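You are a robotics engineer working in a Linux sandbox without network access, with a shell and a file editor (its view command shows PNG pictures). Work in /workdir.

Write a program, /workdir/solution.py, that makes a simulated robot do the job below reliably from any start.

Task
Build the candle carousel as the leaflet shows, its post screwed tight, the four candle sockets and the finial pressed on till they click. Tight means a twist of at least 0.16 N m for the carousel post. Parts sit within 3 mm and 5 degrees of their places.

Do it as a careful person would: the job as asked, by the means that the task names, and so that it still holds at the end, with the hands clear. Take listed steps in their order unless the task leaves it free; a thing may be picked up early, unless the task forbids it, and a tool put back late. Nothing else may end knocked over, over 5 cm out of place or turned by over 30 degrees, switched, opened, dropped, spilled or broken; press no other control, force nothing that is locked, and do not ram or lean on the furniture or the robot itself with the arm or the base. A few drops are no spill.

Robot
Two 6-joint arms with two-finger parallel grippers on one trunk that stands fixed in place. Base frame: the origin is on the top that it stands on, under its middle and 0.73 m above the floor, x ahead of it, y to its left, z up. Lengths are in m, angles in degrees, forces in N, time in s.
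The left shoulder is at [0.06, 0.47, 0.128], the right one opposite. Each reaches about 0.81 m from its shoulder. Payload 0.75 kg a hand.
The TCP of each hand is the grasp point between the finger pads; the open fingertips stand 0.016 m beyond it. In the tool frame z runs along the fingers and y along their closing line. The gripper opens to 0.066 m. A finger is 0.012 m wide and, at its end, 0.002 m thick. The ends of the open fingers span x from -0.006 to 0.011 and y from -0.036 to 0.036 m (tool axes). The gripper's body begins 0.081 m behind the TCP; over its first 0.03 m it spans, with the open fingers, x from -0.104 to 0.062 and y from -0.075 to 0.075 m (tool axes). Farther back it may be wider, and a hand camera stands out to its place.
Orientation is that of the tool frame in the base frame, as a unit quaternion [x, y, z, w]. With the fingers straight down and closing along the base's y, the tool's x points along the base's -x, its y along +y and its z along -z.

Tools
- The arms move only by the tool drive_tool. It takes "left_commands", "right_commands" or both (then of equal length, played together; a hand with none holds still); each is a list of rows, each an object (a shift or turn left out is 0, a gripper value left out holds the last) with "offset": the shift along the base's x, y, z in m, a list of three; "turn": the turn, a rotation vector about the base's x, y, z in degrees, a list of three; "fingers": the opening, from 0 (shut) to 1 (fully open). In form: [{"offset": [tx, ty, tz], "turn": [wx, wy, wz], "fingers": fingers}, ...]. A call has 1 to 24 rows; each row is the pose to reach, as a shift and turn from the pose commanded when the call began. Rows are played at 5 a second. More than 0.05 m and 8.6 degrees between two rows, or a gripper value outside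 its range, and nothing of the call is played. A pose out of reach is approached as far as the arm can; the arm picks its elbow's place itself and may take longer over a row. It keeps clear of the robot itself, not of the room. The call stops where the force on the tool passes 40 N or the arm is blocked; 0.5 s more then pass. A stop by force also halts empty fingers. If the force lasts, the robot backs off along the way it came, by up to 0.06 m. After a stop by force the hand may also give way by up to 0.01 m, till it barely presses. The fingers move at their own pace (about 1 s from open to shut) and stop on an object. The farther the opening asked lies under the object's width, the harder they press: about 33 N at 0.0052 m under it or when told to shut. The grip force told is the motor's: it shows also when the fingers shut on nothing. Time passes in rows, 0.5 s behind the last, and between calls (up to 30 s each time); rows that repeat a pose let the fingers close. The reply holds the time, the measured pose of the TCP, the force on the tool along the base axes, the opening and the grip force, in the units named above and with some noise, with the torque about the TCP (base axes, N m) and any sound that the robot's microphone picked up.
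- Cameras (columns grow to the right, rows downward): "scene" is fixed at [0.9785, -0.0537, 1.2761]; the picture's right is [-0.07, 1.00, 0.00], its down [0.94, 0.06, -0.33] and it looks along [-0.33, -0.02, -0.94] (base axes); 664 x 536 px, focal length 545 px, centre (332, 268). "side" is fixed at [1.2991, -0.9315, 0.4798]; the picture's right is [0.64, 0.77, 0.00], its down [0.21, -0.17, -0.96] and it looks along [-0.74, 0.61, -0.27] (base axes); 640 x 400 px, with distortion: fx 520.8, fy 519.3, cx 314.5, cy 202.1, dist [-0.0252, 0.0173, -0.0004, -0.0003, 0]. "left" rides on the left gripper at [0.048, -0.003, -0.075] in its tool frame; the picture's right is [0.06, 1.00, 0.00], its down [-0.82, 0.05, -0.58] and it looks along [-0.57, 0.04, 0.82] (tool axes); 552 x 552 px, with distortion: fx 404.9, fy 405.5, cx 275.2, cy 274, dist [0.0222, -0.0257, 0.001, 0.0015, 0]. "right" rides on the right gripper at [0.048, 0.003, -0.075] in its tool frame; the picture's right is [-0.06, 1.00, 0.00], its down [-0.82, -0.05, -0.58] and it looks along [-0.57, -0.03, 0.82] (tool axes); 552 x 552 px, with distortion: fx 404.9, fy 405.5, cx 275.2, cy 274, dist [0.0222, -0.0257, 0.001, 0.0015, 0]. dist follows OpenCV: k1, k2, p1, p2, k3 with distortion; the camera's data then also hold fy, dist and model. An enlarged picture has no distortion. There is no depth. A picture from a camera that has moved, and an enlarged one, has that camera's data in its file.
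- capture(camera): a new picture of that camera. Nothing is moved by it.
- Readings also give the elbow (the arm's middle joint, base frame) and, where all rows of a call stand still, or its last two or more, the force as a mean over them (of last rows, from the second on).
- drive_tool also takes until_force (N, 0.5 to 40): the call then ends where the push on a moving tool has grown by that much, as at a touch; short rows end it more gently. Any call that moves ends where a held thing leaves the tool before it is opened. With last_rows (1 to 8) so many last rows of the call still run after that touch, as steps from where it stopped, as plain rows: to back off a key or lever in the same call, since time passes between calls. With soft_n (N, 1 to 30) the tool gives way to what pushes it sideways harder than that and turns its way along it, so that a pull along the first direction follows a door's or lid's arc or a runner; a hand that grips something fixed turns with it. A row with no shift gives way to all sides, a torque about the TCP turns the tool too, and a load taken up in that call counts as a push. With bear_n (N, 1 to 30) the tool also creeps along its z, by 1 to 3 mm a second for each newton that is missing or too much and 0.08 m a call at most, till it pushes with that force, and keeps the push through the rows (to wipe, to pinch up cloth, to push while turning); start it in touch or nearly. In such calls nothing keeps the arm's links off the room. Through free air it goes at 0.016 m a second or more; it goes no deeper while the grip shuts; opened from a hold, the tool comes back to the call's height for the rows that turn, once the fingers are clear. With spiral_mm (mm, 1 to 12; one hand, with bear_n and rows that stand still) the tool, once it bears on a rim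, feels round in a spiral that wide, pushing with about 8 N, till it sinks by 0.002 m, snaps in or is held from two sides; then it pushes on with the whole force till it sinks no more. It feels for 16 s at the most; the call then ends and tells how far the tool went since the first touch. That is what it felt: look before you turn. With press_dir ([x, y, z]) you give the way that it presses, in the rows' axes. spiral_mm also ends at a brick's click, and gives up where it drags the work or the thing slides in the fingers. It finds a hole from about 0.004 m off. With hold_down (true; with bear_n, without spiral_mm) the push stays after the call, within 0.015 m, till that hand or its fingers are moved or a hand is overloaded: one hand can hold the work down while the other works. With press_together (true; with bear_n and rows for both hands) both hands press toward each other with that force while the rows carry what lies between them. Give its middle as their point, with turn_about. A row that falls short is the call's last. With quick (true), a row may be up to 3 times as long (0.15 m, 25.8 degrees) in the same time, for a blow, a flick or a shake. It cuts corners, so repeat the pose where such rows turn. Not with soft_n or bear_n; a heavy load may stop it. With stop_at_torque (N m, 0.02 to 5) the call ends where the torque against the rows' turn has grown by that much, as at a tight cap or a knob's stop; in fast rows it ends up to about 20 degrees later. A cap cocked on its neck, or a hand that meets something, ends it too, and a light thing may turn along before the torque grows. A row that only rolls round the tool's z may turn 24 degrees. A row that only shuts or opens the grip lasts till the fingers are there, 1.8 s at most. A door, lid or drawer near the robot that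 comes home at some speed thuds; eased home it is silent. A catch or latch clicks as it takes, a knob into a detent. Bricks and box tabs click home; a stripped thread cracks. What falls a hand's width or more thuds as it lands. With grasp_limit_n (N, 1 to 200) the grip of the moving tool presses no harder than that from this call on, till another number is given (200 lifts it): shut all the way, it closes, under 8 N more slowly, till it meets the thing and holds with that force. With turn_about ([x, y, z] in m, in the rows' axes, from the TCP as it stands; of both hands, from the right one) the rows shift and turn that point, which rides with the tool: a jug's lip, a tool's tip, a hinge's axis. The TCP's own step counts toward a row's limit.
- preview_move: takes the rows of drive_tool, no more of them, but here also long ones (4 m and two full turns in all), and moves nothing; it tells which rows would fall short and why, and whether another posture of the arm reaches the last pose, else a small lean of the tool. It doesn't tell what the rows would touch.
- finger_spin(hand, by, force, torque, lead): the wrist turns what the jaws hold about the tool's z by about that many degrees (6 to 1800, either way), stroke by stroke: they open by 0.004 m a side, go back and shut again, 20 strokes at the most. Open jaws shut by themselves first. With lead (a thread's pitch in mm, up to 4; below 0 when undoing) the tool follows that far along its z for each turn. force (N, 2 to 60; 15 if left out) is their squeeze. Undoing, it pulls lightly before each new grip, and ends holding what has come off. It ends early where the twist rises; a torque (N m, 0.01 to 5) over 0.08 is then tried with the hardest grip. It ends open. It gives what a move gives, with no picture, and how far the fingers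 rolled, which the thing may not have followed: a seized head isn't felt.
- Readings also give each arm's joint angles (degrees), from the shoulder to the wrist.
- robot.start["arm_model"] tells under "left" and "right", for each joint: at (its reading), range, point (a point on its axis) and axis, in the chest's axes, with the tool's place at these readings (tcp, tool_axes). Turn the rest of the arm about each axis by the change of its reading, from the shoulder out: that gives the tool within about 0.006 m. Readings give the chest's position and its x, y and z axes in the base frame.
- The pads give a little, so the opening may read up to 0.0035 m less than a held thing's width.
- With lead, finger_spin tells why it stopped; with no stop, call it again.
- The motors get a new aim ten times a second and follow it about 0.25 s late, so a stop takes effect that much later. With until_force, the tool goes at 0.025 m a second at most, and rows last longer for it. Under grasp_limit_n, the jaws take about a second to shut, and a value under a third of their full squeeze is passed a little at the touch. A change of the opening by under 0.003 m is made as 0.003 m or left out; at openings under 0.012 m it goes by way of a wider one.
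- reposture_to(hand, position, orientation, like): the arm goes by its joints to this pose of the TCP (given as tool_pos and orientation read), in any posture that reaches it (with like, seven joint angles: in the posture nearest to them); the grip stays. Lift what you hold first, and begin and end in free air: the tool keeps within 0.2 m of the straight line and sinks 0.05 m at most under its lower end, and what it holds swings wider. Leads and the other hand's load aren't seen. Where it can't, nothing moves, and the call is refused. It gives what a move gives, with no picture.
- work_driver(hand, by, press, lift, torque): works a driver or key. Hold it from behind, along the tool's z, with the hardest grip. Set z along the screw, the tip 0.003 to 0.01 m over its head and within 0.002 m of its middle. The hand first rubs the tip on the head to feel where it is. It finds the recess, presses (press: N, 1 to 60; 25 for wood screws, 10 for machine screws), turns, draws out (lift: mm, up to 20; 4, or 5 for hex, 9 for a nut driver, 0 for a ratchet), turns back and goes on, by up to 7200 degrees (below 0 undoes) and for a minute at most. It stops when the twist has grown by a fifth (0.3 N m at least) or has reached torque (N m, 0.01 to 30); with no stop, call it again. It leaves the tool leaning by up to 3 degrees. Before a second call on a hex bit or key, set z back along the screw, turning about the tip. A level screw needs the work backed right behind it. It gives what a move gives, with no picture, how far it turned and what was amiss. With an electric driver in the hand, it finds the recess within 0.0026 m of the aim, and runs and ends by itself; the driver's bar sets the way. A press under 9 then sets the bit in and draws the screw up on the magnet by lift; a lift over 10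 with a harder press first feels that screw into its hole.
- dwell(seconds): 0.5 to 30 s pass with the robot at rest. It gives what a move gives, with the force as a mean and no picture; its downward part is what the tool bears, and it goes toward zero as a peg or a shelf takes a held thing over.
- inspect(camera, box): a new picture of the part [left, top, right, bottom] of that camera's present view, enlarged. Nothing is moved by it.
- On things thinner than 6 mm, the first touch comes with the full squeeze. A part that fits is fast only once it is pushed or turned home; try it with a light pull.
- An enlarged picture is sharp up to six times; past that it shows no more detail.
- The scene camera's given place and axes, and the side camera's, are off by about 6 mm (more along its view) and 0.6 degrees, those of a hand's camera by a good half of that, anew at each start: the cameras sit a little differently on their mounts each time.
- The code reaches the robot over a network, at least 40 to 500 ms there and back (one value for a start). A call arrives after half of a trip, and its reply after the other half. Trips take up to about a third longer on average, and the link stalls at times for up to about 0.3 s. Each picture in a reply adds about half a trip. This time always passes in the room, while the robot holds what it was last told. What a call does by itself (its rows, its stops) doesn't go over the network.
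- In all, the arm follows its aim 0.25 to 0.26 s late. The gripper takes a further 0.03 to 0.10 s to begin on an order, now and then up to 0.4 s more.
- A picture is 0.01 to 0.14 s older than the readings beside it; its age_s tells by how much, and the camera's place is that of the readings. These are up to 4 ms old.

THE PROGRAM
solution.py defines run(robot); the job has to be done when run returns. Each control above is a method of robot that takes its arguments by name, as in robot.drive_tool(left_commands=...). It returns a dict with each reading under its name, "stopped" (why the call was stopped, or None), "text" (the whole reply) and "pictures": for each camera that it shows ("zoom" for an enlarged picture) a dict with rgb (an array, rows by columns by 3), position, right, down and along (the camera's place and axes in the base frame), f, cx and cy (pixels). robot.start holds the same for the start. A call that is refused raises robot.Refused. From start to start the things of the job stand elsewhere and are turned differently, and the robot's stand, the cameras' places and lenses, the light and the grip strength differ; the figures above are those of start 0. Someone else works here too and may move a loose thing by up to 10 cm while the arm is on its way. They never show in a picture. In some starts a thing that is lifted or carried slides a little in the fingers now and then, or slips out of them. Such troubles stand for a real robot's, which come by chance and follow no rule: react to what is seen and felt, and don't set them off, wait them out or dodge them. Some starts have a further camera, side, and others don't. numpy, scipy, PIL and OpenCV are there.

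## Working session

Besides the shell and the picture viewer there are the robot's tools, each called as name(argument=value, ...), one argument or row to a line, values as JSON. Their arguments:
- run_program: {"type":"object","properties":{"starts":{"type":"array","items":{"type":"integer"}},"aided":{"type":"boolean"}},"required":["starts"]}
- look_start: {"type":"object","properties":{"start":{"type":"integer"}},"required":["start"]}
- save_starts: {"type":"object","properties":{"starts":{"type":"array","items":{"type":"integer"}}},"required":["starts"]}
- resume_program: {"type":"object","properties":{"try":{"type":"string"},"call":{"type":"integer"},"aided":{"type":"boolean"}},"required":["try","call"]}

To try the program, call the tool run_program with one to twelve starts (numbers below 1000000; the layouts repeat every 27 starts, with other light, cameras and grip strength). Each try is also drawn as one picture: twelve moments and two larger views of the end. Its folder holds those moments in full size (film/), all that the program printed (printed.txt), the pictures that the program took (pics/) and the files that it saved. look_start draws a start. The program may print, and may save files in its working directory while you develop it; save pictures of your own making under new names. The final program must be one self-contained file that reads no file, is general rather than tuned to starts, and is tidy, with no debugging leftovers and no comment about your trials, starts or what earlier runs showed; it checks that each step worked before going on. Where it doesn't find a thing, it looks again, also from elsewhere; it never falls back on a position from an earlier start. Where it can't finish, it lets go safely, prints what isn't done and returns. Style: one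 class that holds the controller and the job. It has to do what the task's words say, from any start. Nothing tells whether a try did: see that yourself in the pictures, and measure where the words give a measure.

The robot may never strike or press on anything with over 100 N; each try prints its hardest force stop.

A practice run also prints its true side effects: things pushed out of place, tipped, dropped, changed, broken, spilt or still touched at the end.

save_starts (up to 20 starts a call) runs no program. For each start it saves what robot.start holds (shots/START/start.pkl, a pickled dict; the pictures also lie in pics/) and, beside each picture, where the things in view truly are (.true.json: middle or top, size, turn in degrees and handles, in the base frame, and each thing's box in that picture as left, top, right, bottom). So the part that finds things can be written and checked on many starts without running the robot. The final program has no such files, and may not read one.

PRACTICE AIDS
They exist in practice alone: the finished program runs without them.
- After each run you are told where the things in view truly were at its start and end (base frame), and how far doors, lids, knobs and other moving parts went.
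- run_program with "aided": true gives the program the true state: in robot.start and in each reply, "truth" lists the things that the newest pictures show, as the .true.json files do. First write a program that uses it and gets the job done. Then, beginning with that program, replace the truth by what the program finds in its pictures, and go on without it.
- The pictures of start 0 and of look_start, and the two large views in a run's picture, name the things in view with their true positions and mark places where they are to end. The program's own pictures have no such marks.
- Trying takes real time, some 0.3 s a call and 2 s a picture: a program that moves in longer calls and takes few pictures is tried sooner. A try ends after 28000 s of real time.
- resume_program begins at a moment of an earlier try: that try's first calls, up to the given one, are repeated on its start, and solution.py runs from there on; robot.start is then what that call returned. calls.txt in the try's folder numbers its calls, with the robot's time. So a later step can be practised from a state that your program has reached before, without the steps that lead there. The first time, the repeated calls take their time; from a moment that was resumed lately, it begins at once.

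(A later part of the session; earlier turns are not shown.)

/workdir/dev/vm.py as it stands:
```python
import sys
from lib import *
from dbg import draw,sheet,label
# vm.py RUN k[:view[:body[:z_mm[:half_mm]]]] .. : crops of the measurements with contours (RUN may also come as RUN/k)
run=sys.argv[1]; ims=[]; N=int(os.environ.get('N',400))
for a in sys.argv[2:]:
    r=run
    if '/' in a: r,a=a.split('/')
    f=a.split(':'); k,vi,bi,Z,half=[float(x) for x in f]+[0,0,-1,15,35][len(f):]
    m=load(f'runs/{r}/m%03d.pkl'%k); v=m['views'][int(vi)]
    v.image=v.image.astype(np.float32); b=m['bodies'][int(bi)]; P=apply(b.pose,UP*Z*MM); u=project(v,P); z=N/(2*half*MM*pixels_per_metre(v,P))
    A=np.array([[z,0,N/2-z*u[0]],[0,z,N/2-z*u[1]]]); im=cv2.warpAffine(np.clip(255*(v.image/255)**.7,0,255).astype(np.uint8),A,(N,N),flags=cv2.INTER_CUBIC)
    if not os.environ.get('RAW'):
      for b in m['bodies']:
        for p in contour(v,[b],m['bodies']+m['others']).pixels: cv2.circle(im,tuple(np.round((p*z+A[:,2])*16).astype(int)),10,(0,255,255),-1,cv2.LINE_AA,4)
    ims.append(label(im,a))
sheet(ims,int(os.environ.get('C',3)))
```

View /tmp/m.png

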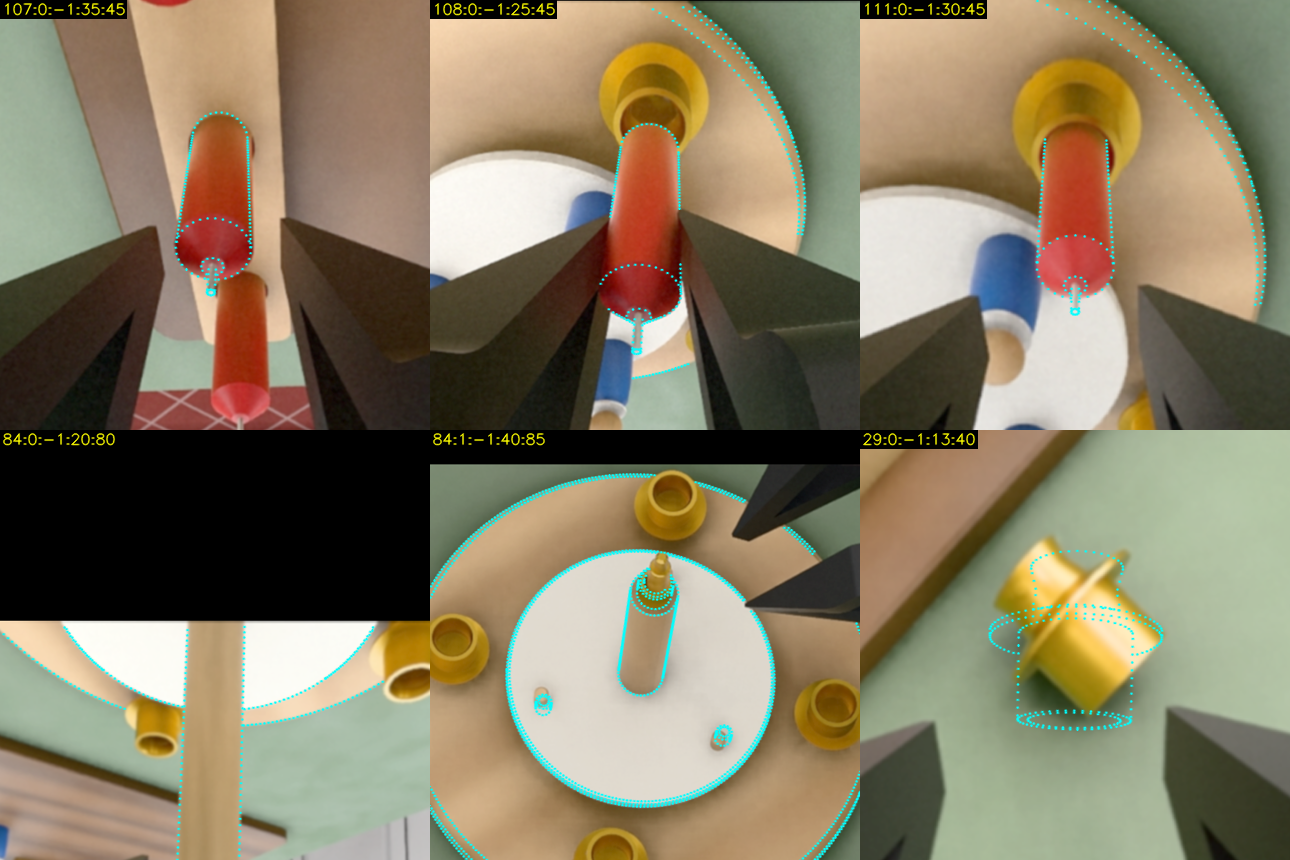

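```bash
cd /workdir/dev; RAW=1 N=400 C=3 python vm.py 028_start2 108:0:-1:0:16 109:0:-1:0:16 108:1:-1:20:40 106:0:-1:20:40 81:1:-1:10:70 81:0:-1:10:70
```

```text
(no output)
```

View /tmp/m.png

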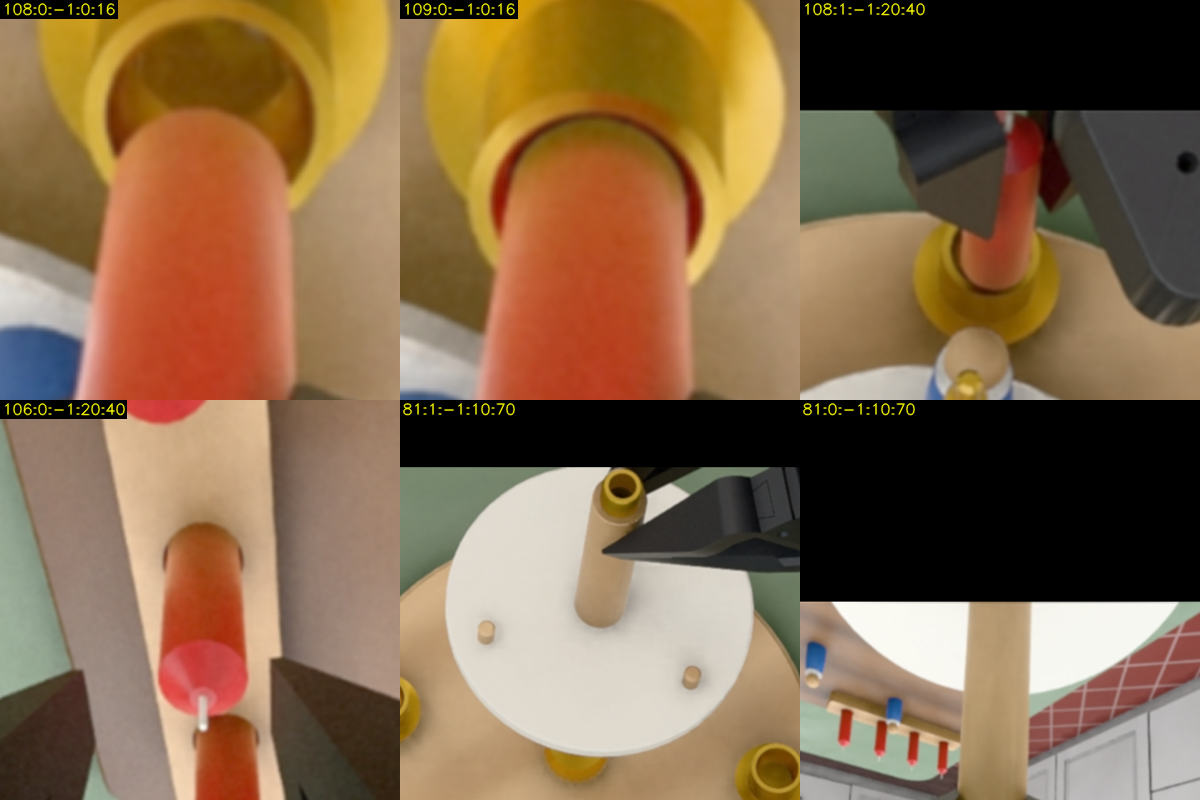

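```bash
cd /workdir/dev; cat e8.py e9.py | cut -c1-260; ls runs | tr '\n' ' '; tail -n 14 runs/016_start0/printed.txt runs/017_start0/printed.txt | cut -c1-150
```

```text
def run(robot):
    c=Dev(robot,'/workdir/runs/012_start0/s1.pkl'); arm=c.arms['right']; goal=min([s for s in c.seats],key=lambda s:norm(s.pose[:3,3]-arm.tool[:3,3]))
    tool=c.tool_for(arm,goal.pose,arm.tool); print(robot.start['text'])
    f0=c.follow
    def f(*a,**k):
        r=f0(*a,**k); c.peek(arm,goal,'low'); return r
    c.follow=f; left=c.lower(arm,tool); c.follow=f0; c.save('s2')
    rest=arm.aim; J=jacobian(arm.side,arm.joints)
    for force in range(2,20,2):
        F=np.array([0,0,-force]); push=J.T@np.r_[F,np.cross(arm.tool[:3,:3]@PAD,F)]/STIFFNESS
        aim=rest+push+arm.play*np.clip(push/(.1*DEG),-1,1)
        r=c.drive(arm,list(spaced(arm.side,[arm.aim,aim],.005)[1:])+[aim]); c.peek(arm,goal,'f%d'%force)
def run(robot):
    c=Dev(robot); t=time.time()
    for arm in c.arms.values(): c.park(arm)
    c.true_survey(); B=c.base.pose; e0=c.eye
    c.calibrate(); print('base',difference(c.base.pose,B)/E6)
    for arm in c.arms.values(): c.park(arm); print((arm.lag[:6]/E6).round(1),arm.lag[12:18]*STIFFNESS,arm.lag[18:27]/DEG)
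    c.true_survey(); c.add_seats(c.base); c.save('s0')
    part=[b for b in c.loose if b.shape is POST][0]; seat=[s for s in c.seats if s.shape is POST][0]
    hold=best_hold('right',grasp(POST,45*DEG),part,LIFT,make_room(c.bodies(),c.ground)); print(hold.slack)
    arm=c.pick(part,hold); near=c.bring(arm,seat); tool=c.line_up(arm,seat,near,seat.depth+.003); c.peek(arm,seat,'lined'); c.save('s1')
    c.lower(arm,tool); c.peek(arm,seat,'low'); c.save('s2')
    tool=c.tool_for(arm,shifted(seat.pose,UP*(arm.held.pose[2,3]-seat.pose[2,3])),arm.tool); part=arm.held; a=0
    for n in range(3):
        for k in range(2 if n==0 else 4):
            c.orbit(arm,seat.pose,tool,a*DEG,(a-20)*DEG,push=3); a-=20; c.peek(arm,seat,'a%d'%a)
        c.scene_view(apply(c.base.pose,BASE.cloud)); print([(t['name'][9:],t['centre'],t['yaw']) for t in c.robot.pic['truth'] if t['name'][9:] in('base','post')])
        if n==2: break
        c.relax(arm); c.set_fingers(arm,.016); arm.held=None; c.orbit(arm,seat.pose,tool,a*DEG,40*DEG); a=40; T=seat.pose@frame(about_z(a*DEG))@inverse(seat.pose)@tool
        print('back',difference(arm.tool,T)/E6); c.move(arm,T,.8*MM); c.set_fingers(arm,0); arm.held=part; arm.grip=inverse(part.pose)@arm.tool
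    c.save('s3')
001_start0 004_start0 005_start0 005_start2 005_start5 006_start1 007_start0 008_start1 009_start0 010_start0 010_start1 010_start11 010_start14 010_start15 010_start16 010_start2 010_start3 010_start4 010_start6 010_start8 010_start9 011_start0 012_start0 013_start0 014_start0 015_start0 016_start0 017_start0 018_start0 019_start0 020_start0 021_start0 022_start0 023_start0 024_start0 025_start0 026_start0 027_start12 027_start13 027_start2 027_start5 027_start7 027_start9 028_start0 028_start2 028_start8 ==> runs/016_start0/printed.txt <==
m1 tool [ 0.   0.  -0.3 -0.  -0.  -0. ] post [-0.1 -0.2  0.3 -0.4 -0.3  0. ] 0.93
m2 tool [-0.1 -0.   0.2  0.   0.   0. ] post [ 0.1  0.  -0.2 -0.1 -0.5  0. ] 0.96
m3 tool [ 0.  -0.2 -0.1 -0.  -0.   0. ] post [-0.   0.5  0.1  0.4  0.2  0. ] 0.91
m4 tool [-0.3 -0.4  0.5  0.3 -0.  -0. ] post [-0.1 -0.1  0.5  0.7 -0.4 -0. ] 0.73 base [ 0. -0.  0.  0.  0. -0.] 0.85
m5 tool [ 0.   0.2 -0.1  0.1  0.1  0. ] post [-0.1  0.1 -0.   0.   0.1 -0. ] 0.81 base [ 0.  0.  0.  0. -0. -0.] 0.86
lined foot [ 0.1 -0.2 12.5] tilt [0.2 0.1] pad [ 0.1  0.5 44.9] F [ 2.  0. -1.] lag [-0.1  0.  -0.1  0.5  0.1 -0.6]
saved s1 call 78
[-0.21 -1.24 -0.84  1.45  0.44 -1.45] [0.16 1.47 0.37 0.04 0.17 0.03] [52.75 40.87 66.5   2.49 28.51 -2.81]
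low foot [0.2 0.2 9.7] tilt [0.2 0.2] pad [ 0.2  0.5 44.9] F [ 5.  0. -0.] lag [-0.  -0.1  0.1  0.  -0.1 -0.1]
low foot [-0.6  0.1  7.2] tilt [0.2 0.6] pad [-0.1  0.5 45. ] F [-0.  1. -1.] lag [ 0.1  0.   0.  -0.3 -0.3  0.4]
low foot [-0.7  0.8  4. ] tilt [0.3 0.4] pad [-0.2  0.5 45.2] F [ 3. -1. -3.] lag [ 0.   0.  -0.  -0.4 -0.4  0.5]
low foot [-0.4  0.9  4. ] tilt [ 0.2 -0. ] pad [ 0.1  0.5 45. ] F [-4. -0. -3.] lag [-0.1  0.3 -0.1  0.3 -0.3 -0.1]
low foot [-0.3  0.8  4. ] tilt [0.2 0.4] pad [-0.3  0.5 45.1] F [-1.  1. -1.] lag [ 0.   0.6 -0.  -0.4  0.1  0.7]
saved s2 call 88

==> runs/017_start0/printed.txt <==
    ~~~~~~~^^^^^^^^^^^^^^^^^^^^^^^^^^^^^^^^^^^^^^^^^^^^
  File "solution.py", line 1310, in orbit
    return self.follow(arm, [straight(arm.side, pose, pose)[0] for pose in poses], 0.01, push, free=not arm.held)
           ~~~~~~~~~~~^^^^^^^^^^^^^^^^^^^^^^^^^^^^^^^^^^^^^^^^^^^^^^^^^^^^^^^^^^^^^^^^^^^^^^^^^^^^^^^^^^^^^^^^^^^
  File "solution.py", line 1443, in follow
    t=super().follow(arm,postures,*a,**k); e=difference(arm.tool,forward(arm.side,postures[-1]))/E6
  File "solution.py", line 1125, in follow
    text = self.drive(arm, commands + [commands[-1], rest])
  File "solution.py", line 1435, in drive
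    try: return super().drive(arm,aims,**o)
                ~~~~~~~~~~~~~^^^^^^^^^^^^^^
  File "solution.py", line 1111, in drive
    raise Setback(f"the {arm.side} arm was stopped: {reply['stopped']}")
<run_path>.Setback: the right arm was stopped: stopped in row 6 (right hand): the arm was blocked (upper arm on something outside); the commanded pose
```

```bash
cd /workdir; ls; ls dev; wc -l dev/p*.py dev/h0.py; cat dev/mk
```

```text
dev
pics
runs
shots
solution.py
start0
a1.py
a10.py
a11.py
a12.py
a2.py
a3.py
a4.py
a5.py
a6.py
a7.py
a8.py
a9.py
core0.py
dbg.py
e1.py
e10.py
e11.py
e12.py
e13.py
e14.py
e15.py
e16.py
e17.py
e2.py
e20.py
e3.py
e4.py
e5.py
e6.py
e7.py
e8.py
e9.py
h0.py
lib.py
mk
mont.py
old
p1.py
p2.py
p3.py
p4.py
p5.py
p6.py
p7.py
p8.py
p9.py
runs
shots
showlog.py
t1.py
t_br.py
t_job.py
t_plan.py
t_spot.py
t_sw.py
vis.py
vm.py
xlib.py
  319 dev/p1.py
  113 dev/p2.py
  168 dev/p3.py
  223 dev/p4.py
  191 dev/p5.py
  102 dev/p6.py
  277 dev/p7.py
  332 dev/p8.py
    0 dev/p9.py
  118 dev/h0.py
 1843 total
#!/bin/bash
cd /workdir/dev; cat p1.py p2.py p3.py p4.py p5.py p6.py p7.py p8.py p9.py h0.py > lib.py; [ -n "$1" ] && cat lib.py $1 > ../solution.py; python -c "import lib"
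```

```bash
cd /workdir/dev; cat p1.py p2.py
```

```text
"""Builds the candle carousel with two soft arms.

The arms and cameras are first calibrated on the carousel's base.  Parts are found by colour,
measured by fitting their outlines to pictures, and steered onto their seats in small steps.
Lengths are in metres and angles in radians, but the shapes are drawn in millimetres.
"""
import itertools
from types import SimpleNamespace

import cv2
import numpy as np
from scipy.optimize import least_squares
from scipy.spatial import ConvexHull, cKDTree
from scipy.spatial.transform import Rotation

MM = 1e-3
DEG = np.pi / 180
UP = np.array([0.0, 0.0, 1.0])
norm = np.linalg.norm


class Record(SimpleNamespace):
    """Named values; two records are equal only if they are the same one."""
    __eq__, __hash__ = object.__eq__, object.__hash__


class Body(Record):
    """A shape in a pose.  A body that has a host moves with it."""

    def __init__(self, shape, offset, host=None, **facts):
        super().__init__(shape=shape, offset=offset, host=host, doubt=RESTING, match=0.0, **facts)

    @property
    def pose(self):
        return self.host.pose @ self.offset if self.host else self.offset

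    @pose.setter
    def pose(self, pose):
        self.offset = inverse(self.host.pose) @ pose if self.host else pose


class Setback(Exception):
    """A step did not work; the job looks again and makes another attempt."""


# ---------------------------------------------------------------------------- poses

def spin(vector):
    return cv2.Rodrigues(np.asarray(vector, float))[0]


def spin_of(matrix):
    return Rotation.from_matrix(matrix[:3, :3]).as_rotvec()


def about_y(angle):
    c, s = np.cos(angle), np.sin(angle)
    return np.array([[c, 0, s], [0, 1, 0], [-s, 0, c]])


def about_z(angle):
    c, s = np.cos(angle), np.sin(angle)
    return np.array([[c, -s, 0], [s, c, 0], [0, 0, 1]])


def frame(rotation=np.eye(3), position=(0, 0, 0)):
    pose = np.eye(4)
    pose[:3, :3], pose[:3, 3] = rotation, position
    return pose


def inverse(pose):
    return frame(pose[:3, :3].T, -pose[:3, :3].T @ pose[:3, 3])


def apply(pose, points):
    return np.asarray(points) @ pose[:3, :3].T + pose[:3, 3]


def shifted(pose, offset):
    return frame(pose[:3, :3], pose[:3, 3] + offset)


def nudged(pose, change):
    """The pose shifted by change[:3] and turned about its own origin by change[3:]."""
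    return frame(spin(change[3:]) @ pose[:3, :3], pose[:3, 3] + change[:3])


def difference(pose, origin):
    """The change that nudges origin to pose."""
    return np.r_[pose[:3, 3] - origin[:3, 3], spin_of(pose[:3, :3] @ origin[:3, :3].T)]


def unit(vector):
    return vector / norm(vector, axis=-1, keepdims=True)


def angle_between(a, b):
    return np.arctan2(norm(np.cross(a, b)), np.dot(a, b))


def swing(a, b):
    """The shortest rotation that takes direction a to direction b."""
    axis = np.cross(a, b)
    return spin(axis / max(norm(axis), 1e-12) * angle_between(a, b))


def bearing(vector):
    return np.arctan2(vector[1], vector[0])


def polar(radius, angle, height=0.0):
    return np.array([radius * np.cos(angle), radius * np.sin(angle), height])


# ---------------------------------------------------------------------------- arms

SHOULDERS = {"left": np.array([0.06, 0.47, 0.128]), "right": np.array([0.06, -0.47, 0.128])}
JOINT_SIGNS = {"left": np.array([-1, 1, 1, -1, 1, -1]), "right": np.ones(6)}
UPPER_ARM = np.array([0.06, 0.0, 0.3])
FOREARM, HAND = 0.3, 0.1997
# The limits keep the elbow bent and the wrist off its singularity.
LOWEST = np.array([-120, -70, 31, -160, 13, -167]) * DEG
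HIGHEST = np.array([120, 66, 160, 160, 119, 167]) * DEG


def chain(side, joints):
    """Frames of the upper arm, the forearm, the wrist and the tool."""
    upper = frame(about_z(joints[0]) @ about_y(joints[1]), SHOULDERS[side])
    fore = upper @ frame(about_y(joints[2]), UPPER_ARM)
    wrist = fore @ frame(about_z(joints[3]) @ about_y(joints[4]), UP * FOREARM)
    return upper, fore, wrist, wrist @ frame(about_z(joints[5]), UP * HAND)


def forward(side, joints):
    return chain(side, joints)[-1]


def jacobian(side, joints):
    upper, fore, wrist, tool = chain(side, joints)
    axes = np.array([UP, upper[:3, 1], fore[:3, 1], fore[:3, 2], wrist[:3, 1], wrist[:3, 2]])
    pivots = np.array([link[:3, 3] for link in (upper, upper, fore, wrist, wrist, wrist)])
    return np.c_[np.cross(axes, tool[:3, 3] - pivots), axes].T


def joint_change(side, joints, tool, spread):
    """The small change of joint angles, of about a spread at most, that brings the tool to a pose."""
    scale = np.repeat([1 / (0.05 * MM), 1 / (0.04 * DEG)], 3)
    slopes = np.vstack([jacobian(side, joints) * scale[:, None], np.eye(6) / spread])
    misfit = np.r_[difference(tool, forward(side, joints)) * scale, np.zeros(6)]
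    return np.linalg.lstsq(slopes, misfit, rcond=None)[0]


def backward(side, tool, grace=0.0):
    """Joint angles for a tool pose, or None where it is out of reach."""
    x, y, z = tool[:3, 3] - HAND * tool[:3, 2] - SHOULDERS[side]
    upper, crook = np.hypot(UPPER_ARM[0], UPPER_ARM[2]), np.arctan2(UPPER_ARM[0], UPPER_ARM[2])
    cosine = (x * x + y * y + z * z - upper ** 2 - FOREARM ** 2) / (2 * upper * FOREARM)
    if abs(cosine) >= 1:
        return None
    bend = np.arccos(cosine)
    waist = np.arctan2(y, x)
    pitch = np.arctan2(np.hypot(x, y), z) - np.arctan2(FOREARM * np.sin(bend), upper + FOREARM * cosine)
    rest = (about_z(waist) @ about_y(pitch + bend)).T @ tool[:3, :3]
    joints = np.array([waist, pitch - crook, bend + crook, np.arctan2(rest[1, 2], rest[0, 2]),
                       np.arccos(min(rest[2, 2], 1)), np.arctan2(rest[2, 1], -rest[2, 0])])
    return joints if (joints > LOWEST - grace).all() and (joints < HIGHEST + grace).all() else None


def pointing(azimuth, lean, roll=0.0):
    """Tool axes with the fingers leaning out of straight down; without roll the camera is below."""
    return about_z(azimuth) @ about_y(np.pi - lean) @ about_z(roll)


# ---------------------------------------------------------------------------- shapes

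def ring(radius, height, count=24):
    angles = np.linspace(0, 2 * np.pi, count, endpoint=False)
    return polar(radius, angles, np.full(count, height)).T


def lathe(*profile, at=(0, 0, 0)):
    """A solid of revolution from (radius, height) corners, listed outward and upward."""
    corners = np.array(profile, float) * MM
    sides = np.diff(corners, axis=0)
    lengths = norm(sides, axis=1)
    turns = (np.diff(np.arctan2(sides[:, 1], sides[:, 0])) + np.pi) % (2 * np.pi) - np.pi
    at = np.array(at, float) * MM
    middle = (corners[:, 1].min() + corners[:, 1].max()) / 2
    return Record(round=True, at=at, corners=corners, sides=sides, lengths=lengths, turns=turns,
                  normals=np.c_[sides[:, 1], -sides[:, 0]] / lengths[:, None],
                  pieces=[np.vstack([ring(*a), ring(*b)]) + at for a, b in zip(corners, corners[1:])],
                  centre=at + UP * middle, radius=norm(corners - [0, middle], axis=1).max())


def block(points):
    """The convex solid around some points."""
    hull = ConvexHull(np.array(points, float) * MM)
    edges = [(hull.points[np.delete(corners, k)], hull.equations[[face, other], :3])
             for face, corners in enumerate(hull.simplices) for k, other in enumerate(hull.neighbors[face])
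             if other > face and hull.equations[face, :3] @ hull.equations[other, :3] < 0.9999]
    vertices = hull.points[hull.vertices]
    centre = (vertices.min(0) + vertices.max(0)) / 2
    return Record(round=False, vertices=vertices, pieces=[vertices], faces=hull.points[hull.simplices],
                  planes=np.unique(hull.equations.round(7), axis=0),
                  ends=np.array([edge[0] for edge in edges]), normals=np.array([edge[1] for edge in edges]),
                  centre=centre, radius=norm(vertices - centre, axis=1).max())


def box(xs, ys, zs):
    return list(itertools.product(xs, ys, zs))


def drum(radius, *heights):
    return [point for height in heights for point in ring(radius * 1.02, height, 12)]


def surface(solid, step):
    """Points about a step apart all over a solid."""
    points = []
    if solid.round:
        for corner, side, length in zip(solid.corners, solid.sides, solid.lengths):
            for radius, z in np.linspace(corner, corner + side, int(length / step) + 1, endpoint=False):
                points.append(ring(radius, z, int(2 * np.pi * radius / step) + 4) + solid.at)
        points.append([solid.at + UP * solid.corners[-1, 1]])
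    else:
        for face in solid.faces:
            count = int(norm(face - np.roll(face, 1, 0), axis=1).max() / step) + 1
            shares = np.array([(i, j, count - i - j) for i in range(count + 1) for j in range(count + 1 - i)])
            points.append(shares @ face / count)
    points = np.vstack(points)
    return points[np.unique(np.round(points / (0.6 * step)), axis=0, return_index=True)[1]]


def lathe_edges(solid, eye, step):
    eye = eye - solid.at
    distance = np.hypot(eye[0], eye[1]) + 1e-9
    level = (solid.normals * solid.corners[:-1]).sum(1) - solid.normals[:, 1] * eye[2]
    rows = []
    for j, (corner, side, normal) in enumerate(zip(solid.corners, solid.sides, solid.normals)):
        if abs(level[j]) < abs(normal[0]) * distance:
            count = max(1, round(solid.lengths[j] / step))
            places = corner + side * (np.arange(count)[:, None] + 0.5) / count
            for angle in np.arccos(level[j] / normal[0] / distance) * np.array([-1, 1]):
                rows.append(np.c_[places, np.tile([angle, -normal[1], 0, normal[0], *normal, 1], (count, 1))])
        if j and corner[0] > 0:
            angles = np.linspace(0, 2 * np.pi, max(12, int(2 * np.pi * corner[0] / step)), endpoint=False)
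            before, after = (solid.normals[k, 0] * distance * np.cos(angles) > level[k] for k in (j - 1, j))
            rim = (before != after) & (solid.turns[j - 1] > 0)
            seen = rim | (before & after & (abs(solid.turns[j - 1]) > 28 * DEG))
            row = np.tile([*corner, 0, 0, 1, 0, *unit(solid.normals[j - 1] + normal), 0], (len(angles), 1))
            row[:, 2], row[:, 8] = angles, rim
            rows.append(row[seen])
    radius, z, angle, outward, around, upward, normal_r, normal_z, rim = np.vstack(rows).T
    c, s = np.cos(angle + bearing(eye)), np.sin(angle + bearing(eye))
    return (np.c_[radius * c, radius * s, z] + solid.at,
            np.c_[outward * c - around * s, outward * s + around * c, upward],
            np.c_[normal_r * c, normal_r * s, normal_z], rim > 0)


def block_edges(solid, eye, step):
    facing = np.einsum("efk,ek->ef", solid.normals, eye - solid.ends[:, 0]) > 0
    sharp = (solid.normals[:, 0] * solid.normals[:, 1]).sum(1) < np.cos(28 * DEG)
    rim = facing[:, 0] != facing[:, 1]
    sides = solid.ends[:, 1] - solid.ends[:, 0]
    counts = np.maximum(1, np.round(norm(sides, axis=1) / step)).astype(int) * (rim | (facing[:, 0] & sharp))
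    edge = np.repeat(np.arange(len(counts)), counts)
    share = np.concatenate([(np.arange(count) + 0.5) / max(count, 1) for count in counts])
    return (solid.ends[edge, 0] + sides[edge] * share[:, None], unit(sides[edge]),
            unit(solid.normals[edge].sum(1)), rim[edge])


def edges(solid, eye, step):
    """Points on a solid's edges as an eye sees them, with tangents, normals and silhouette flags."""
    return (lathe_edges if solid.round else block_edges)(solid, eye, step)


def hides(solid, points, eye):
    """Which of the points a solid hides from an eye."""
    if not solid.round:
        start = points @ solid.planes[:, :3].T + solid.planes[:, 3]
        end = solid.planes[:, :3] @ eye + solid.planes[:, 3]
        cut = start / (start - end + 1e-15)
        enter, leave = np.where(start > 0, cut, 0).max(1), np.where(end > 0, cut, 1).min(1)
        return (enter < leave) & ~((start > 0) & (end > 0)).any(1)
    origin, way = points - solid.at, unit(eye - points)
    normal_r, normal_z = solid.normals.T
    level = (solid.normals * solid.corners[:-1]).sum(1) - normal_z * origin[:, 2:]
    slope = -normal_z * way[:, 2:]
    a = normal_r ** 2 * (way[:, :2] ** 2).sum(1, keepdims=True) - slope ** 2
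    b = normal_r ** 2 * (origin[:, :2] * way[:, :2]).sum(1, keepdims=True) - level * slope
    c = normal_r ** 2 * (origin[:, :2] ** 2).sum(1, keepdims=True) - level ** 2
    root = np.sqrt(np.maximum(b * b - a * c, 0))
    a[np.abs(a) < 1e-12] = 1e-12
    hidden = np.zeros(len(points), bool)
    for t in ((-b - root) / a, (-b + root) / a):
        r = np.hypot(origin[:, :1] + t * way[:, :1], origin[:, 1:2] + t * way[:, 1:2]) - solid.corners[:-1, 0]
        z = origin[:, 2:] + t * way[:, 2:] - solid.corners[:-1, 1]
        share = (r * solid.sides[:, 0] + z * solid.sides[:, 1]) / solid.lengths ** 2
        on_side = (share >= 0) & (share <= 1) & (np.abs(r * normal_r + z * normal_z) < 1e-6)
        hidden |= (on_side & (t > 1e-4) & (t < norm(eye - points, axis=1)[:, None])).any(1)
    return hidden


def visible(points, eye, bodies):
    """Which of the points none of the bodies hides from an eye."""
    seen = np.ones(len(points), bool)
    for body in bodies:
        back = inverse(body.pose)
        local, origin = apply(back, points), apply(back, eye)
        ways = unit(local - origin)
        for solid in body.shape.solids:
            offset = solid.centre - origin
            near = np.flatnonzero(seen & (offset @ offset - (ways @ offset) ** 2 < solid.radius ** 2))
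            if len(near):
                seen[near] = ~hides(solid, local[near], origin)
    return seen


def make_shape(name, solids, blocks=(), **facts):
    """Solids are what a camera sees; the cloud and the convex blocks serve to avoid collisions."""
    return Record(name=name, solids=solids, cloud=np.vstack([surface(solid, 4 * MM) for solid in solids]),
                  blocks=[block(points) for points in blocks], height=max(np.vstack(s.pieces)[:, 2].max() for s in solids),
                  area=np.pi * solids[0].corners[:, 0].max() ** 2, margin=0.0, **facts)


def pegs(radius, height, circle, angles, level):
    return [lathe((radius + 0.3, 0), (radius, 0), (radius, height - 1), (radius - 1, height), (0, height),
                  at=polar(circle, angle * DEG, level)) for angle in angles]


def blade(angle):
    outline = [(10, 3.1), (72.5, 13.0), (76.5, 12.3), (79.2, 9.8), (80, 6.5)]
    points = [(x, side * y, z) for x, y in outline for side in (-1, 1) for z in (-1, 1)]
    return block(apply(frame(about_z(angle * DEG) @ spin([28 * DEG, 0, 0]), UP * 8.0), points))


# grip: height and width of the place to hold; tilt: how the part lies when it is not standing.
BASE = make_shape("base", [lathe((0, 0), (95, 0), (98, 3.7), (98, 11.2), (95, 16), (0, 16)),
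                           *pegs(4, 7, 78, (45, 135, 225, 315), 16), *pegs(2.9, 10, 0, [0], 16)],
                  colour="wood", period=90 * DEG, tilt=None)
SOCKET = make_shape("socket", [lathe((0, 8), (5, 8), (5, 0), (8, 0), (7, 4), (8, 8.5), (15, 11), (15, 12.05),
                                     (10, 11.3), (10, 26), (8.2, 26), (8.2, 14), (0, 14))],
                    [drum(8, 0) + drum(15, 11.5) + drum(10, 26)],
                    colour="brass", period=0, tilt=106 * DEG, grip=(22 * MM, 20 * MM))
POST = make_shape("post", [lathe((0, 0), (12.9, 0), (12.9, 10.3), (11, 14), (3.95, 14), (3.95, 141.6), (3.45, 142.1),
                                 (2.35, 142.1), (2.35, 151), (1.4, 152), (0, 152))],
                  [drum(13, 0, 14), drum(4, 0, 152)],
                  colour="brass", period=0, tilt=93.5 * DEG, grip=(45 * MM, 8 * MM))
TURNTABLE = make_shape("turntable", [lathe((0, 0), (53, 0), (54, 1), (54, 4), (53, 5), (0, 5)),
                                     lathe((9.3, 5), (9, 5), (9, 99.6), (6.5, 99.6), (6.5, 110), (5.8, 111),
                                           (4.45, 111), (4.45, 90), (0, 90)),
                                     *pegs(3, 9, 42, (30, 150, 270), 5)],
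                       [drum(54, 0, 5) + drum(45, 14), drum(9, 0, 111)],
                       colour="white", period=120 * DEG, tilt=114 * DEG, grip=(78 * MM, 18 * MM))
FIGURE = make_shape("figure", [lathe((0, 0), (9, 0), (9, 11.7), (8.05, 24.1), (5.15, 28.1), (0, 28.1)),
                               lathe((0, 28.1), (7.55, 28.1), (7.55, 29.3), (0, 29.3)),
                               lathe(*[(6.5 * np.sin(a), 35.6 - 6.5 * np.cos(a)) for a in np.linspace(0, np.pi, 11)])],
                    [drum(9, 0, 20) + drum(6, 42)],
                    colour="blue", period=0, tilt=94 * DEG, grip=(14 * MM, 18 * MM))
CANDLE = make_shape("candle", [lathe((0, 0), (7, 0), (7, 47), (2, 52), (0, 52)),
                               lathe((0.65, 52), (0.65, 59), (0, 59))],
                    [drum(7, 0, 47) + drum(1, 59)],
                    colour="red", period=0, tilt=90 * DEG, grip=(34 * MM, 14 * MM))
WHEEL = make_shape("wheel", [lathe((0, 12), (7, 12), (7, 0), (13, 0), (13, 2.5), (10.5, 6), (10.5, 10), (13, 13.5),
                                   (13, 26), (4.5, 26), (4.5, 13), (0, 13)), *map(blade, range(0, 360, 45))],
                   [drum(80, 1, 15), drum(13, 0, 26)],
                   colour="wood", period=45 * DEG, tilt=None, grip=(22 * MM, 26 * MM))
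FINIAL = make_shape("finial", [lathe((0, 0), (7.45, 0), (7.45, 12.5), (5.1, 14.4), (8.45, 18), (8.45, 22), (4, 26.9),
                                     (1, 31.9), (0, 32))],
                    [drum(7.5, 0) + drum(8.5, 20) + drum(1, 32)],
                    colour="brass", period=0, tilt=87 * DEG, grip=(17 * MM, 16.9 * MM))


# The leaflet's order, and for each part the seats that it offers: guest, place, depth of the fit.
ORDER = [SOCKET, POST, TURNTABLE, FIGURE, CANDLE, WHEEL, FINIAL]
SEATS = {BASE: [(SOCKET, polar(78, angle * DEG, 16), 7) for angle in (45, 135, 225, 315)] + [(POST, UP * 16, 10)],
         SOCKET: [(CANDLE, UP * 14, 12)],
         POST: [(TURNTABLE, UP * 14, 138), (WHEEL, UP * 113.6, 38.4), (FINIAL, UP * 142.1, 10)],
         TURNTABLE: [(FIGURE, polar(42, angle * DEG, 5), 9) for angle in (30, 150, 270)]}


# Parts that click: the height to press them at, and for some leans the point of the shut fingers that does it.
PRESSING = {SOCKET: (26 * MM, {10: (2.7, 0, 6.6), 15: (3.1, 0, 7.2), 20: (3.5, 0, 7.8), 30: (4.4, 0, 9.1), 40: (5.4, 0, 10.5)}),
            FINIAL: (32 * MM, {65: (10.5, 0, 4), 60: (10.5, 0, 4)})}
THREAD, PITCH = 4 * MM, 1 * MM
TIGHT = 0.16


def make_seats(host):
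    """All the seats on a body and on its guests.  Once filled, a seat stands for the part in it."""
    seats = []
    for shape, place, depth in SEATS.get(host.shape, []):
        home = frame(position=place * MM)
        seat = Body(shape, home, host, home=home, depth=depth * MM, filled=False, done=False)
        seats += [seat, *make_seats(seat)]
    return seats


def misplacement(seat, pose):
    """How far a pose is from a seat's home: sideways, in height and in tilt."""
    error = inverse(seat.host.pose @ seat.home) @ pose
    return norm(error[:2, 3]), error[2, 3], angle_between(error[:3, 2], UP)


def limb(margin, *corners):
    """A piece of the robot, with the room that it needs; its cloud keeps the other arm at a distance."""
    blocks = [block(points) for points in corners]
    shells = [surface(solid, 12 * MM) - solid.centre for solid in blocks]
    cloud = np.vstack([solid.centre + shell + 12 * MM * unit(shell) for solid, shell in zip(blocks, shells)])
    return Record(solids=blocks, blocks=blocks, cloud=cloud, margin=margin * MM)


WIDEST = 66 * MM
PAD, TIP = np.array([[3.0, 0.0, 10.0], [8.0, 0.0, 15.0]]) * MM
PALM = limb(3, box((-22, 20), (-78, 78), (-97, -75)), box((20, 62), (-17, 17), (-95, -72)),
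            [(x, y, z) for x, z in ((-40, -97), (-105, -97), (-117, -115), (-100, -135), (-40, -135)) for y in (-27, 27)],
            box((-42, 22), (-32, 32), (-200, -97)))
FINGERS = [limb(0.5, *[[(x, side * y, z) for z, xs, ys in sections for x in xs for y in ys] for sections in (
    ((15, (-2, 8), (0, 3)), (0, (-7, 12), (0.5, 10)), (-52, (-29, 29), (3, 27))),
    ((-52, (-23, 23), (2, 33)), (-75, (-23, 23), (2, 33))))]) for side in (-1, 1)]
LINKS = [limb(10, box((-18, 18), (-18, 18), (60, 300)), box((-20, 85), (-40, 40), (275, 325))),
         limb(10, box((-22, 22), (-25, 25), (0, 200)), box((-30, 30), (-36, 36), (200, 325)))]


def limbs(side, joints, opening):
    """The two fingers, the palm and the links of an arm as bodies."""
    upper, fore, _, tool = chain(side, joints)
    poses = [tool @ frame(position=(0, way * opening / 2, 0)) for way in (-1, 1)] + [tool, upper, fore]
    return [Body(shape, pose) for shape, pose in zip([*FINGERS, PALM, *LINKS], poses)]
```

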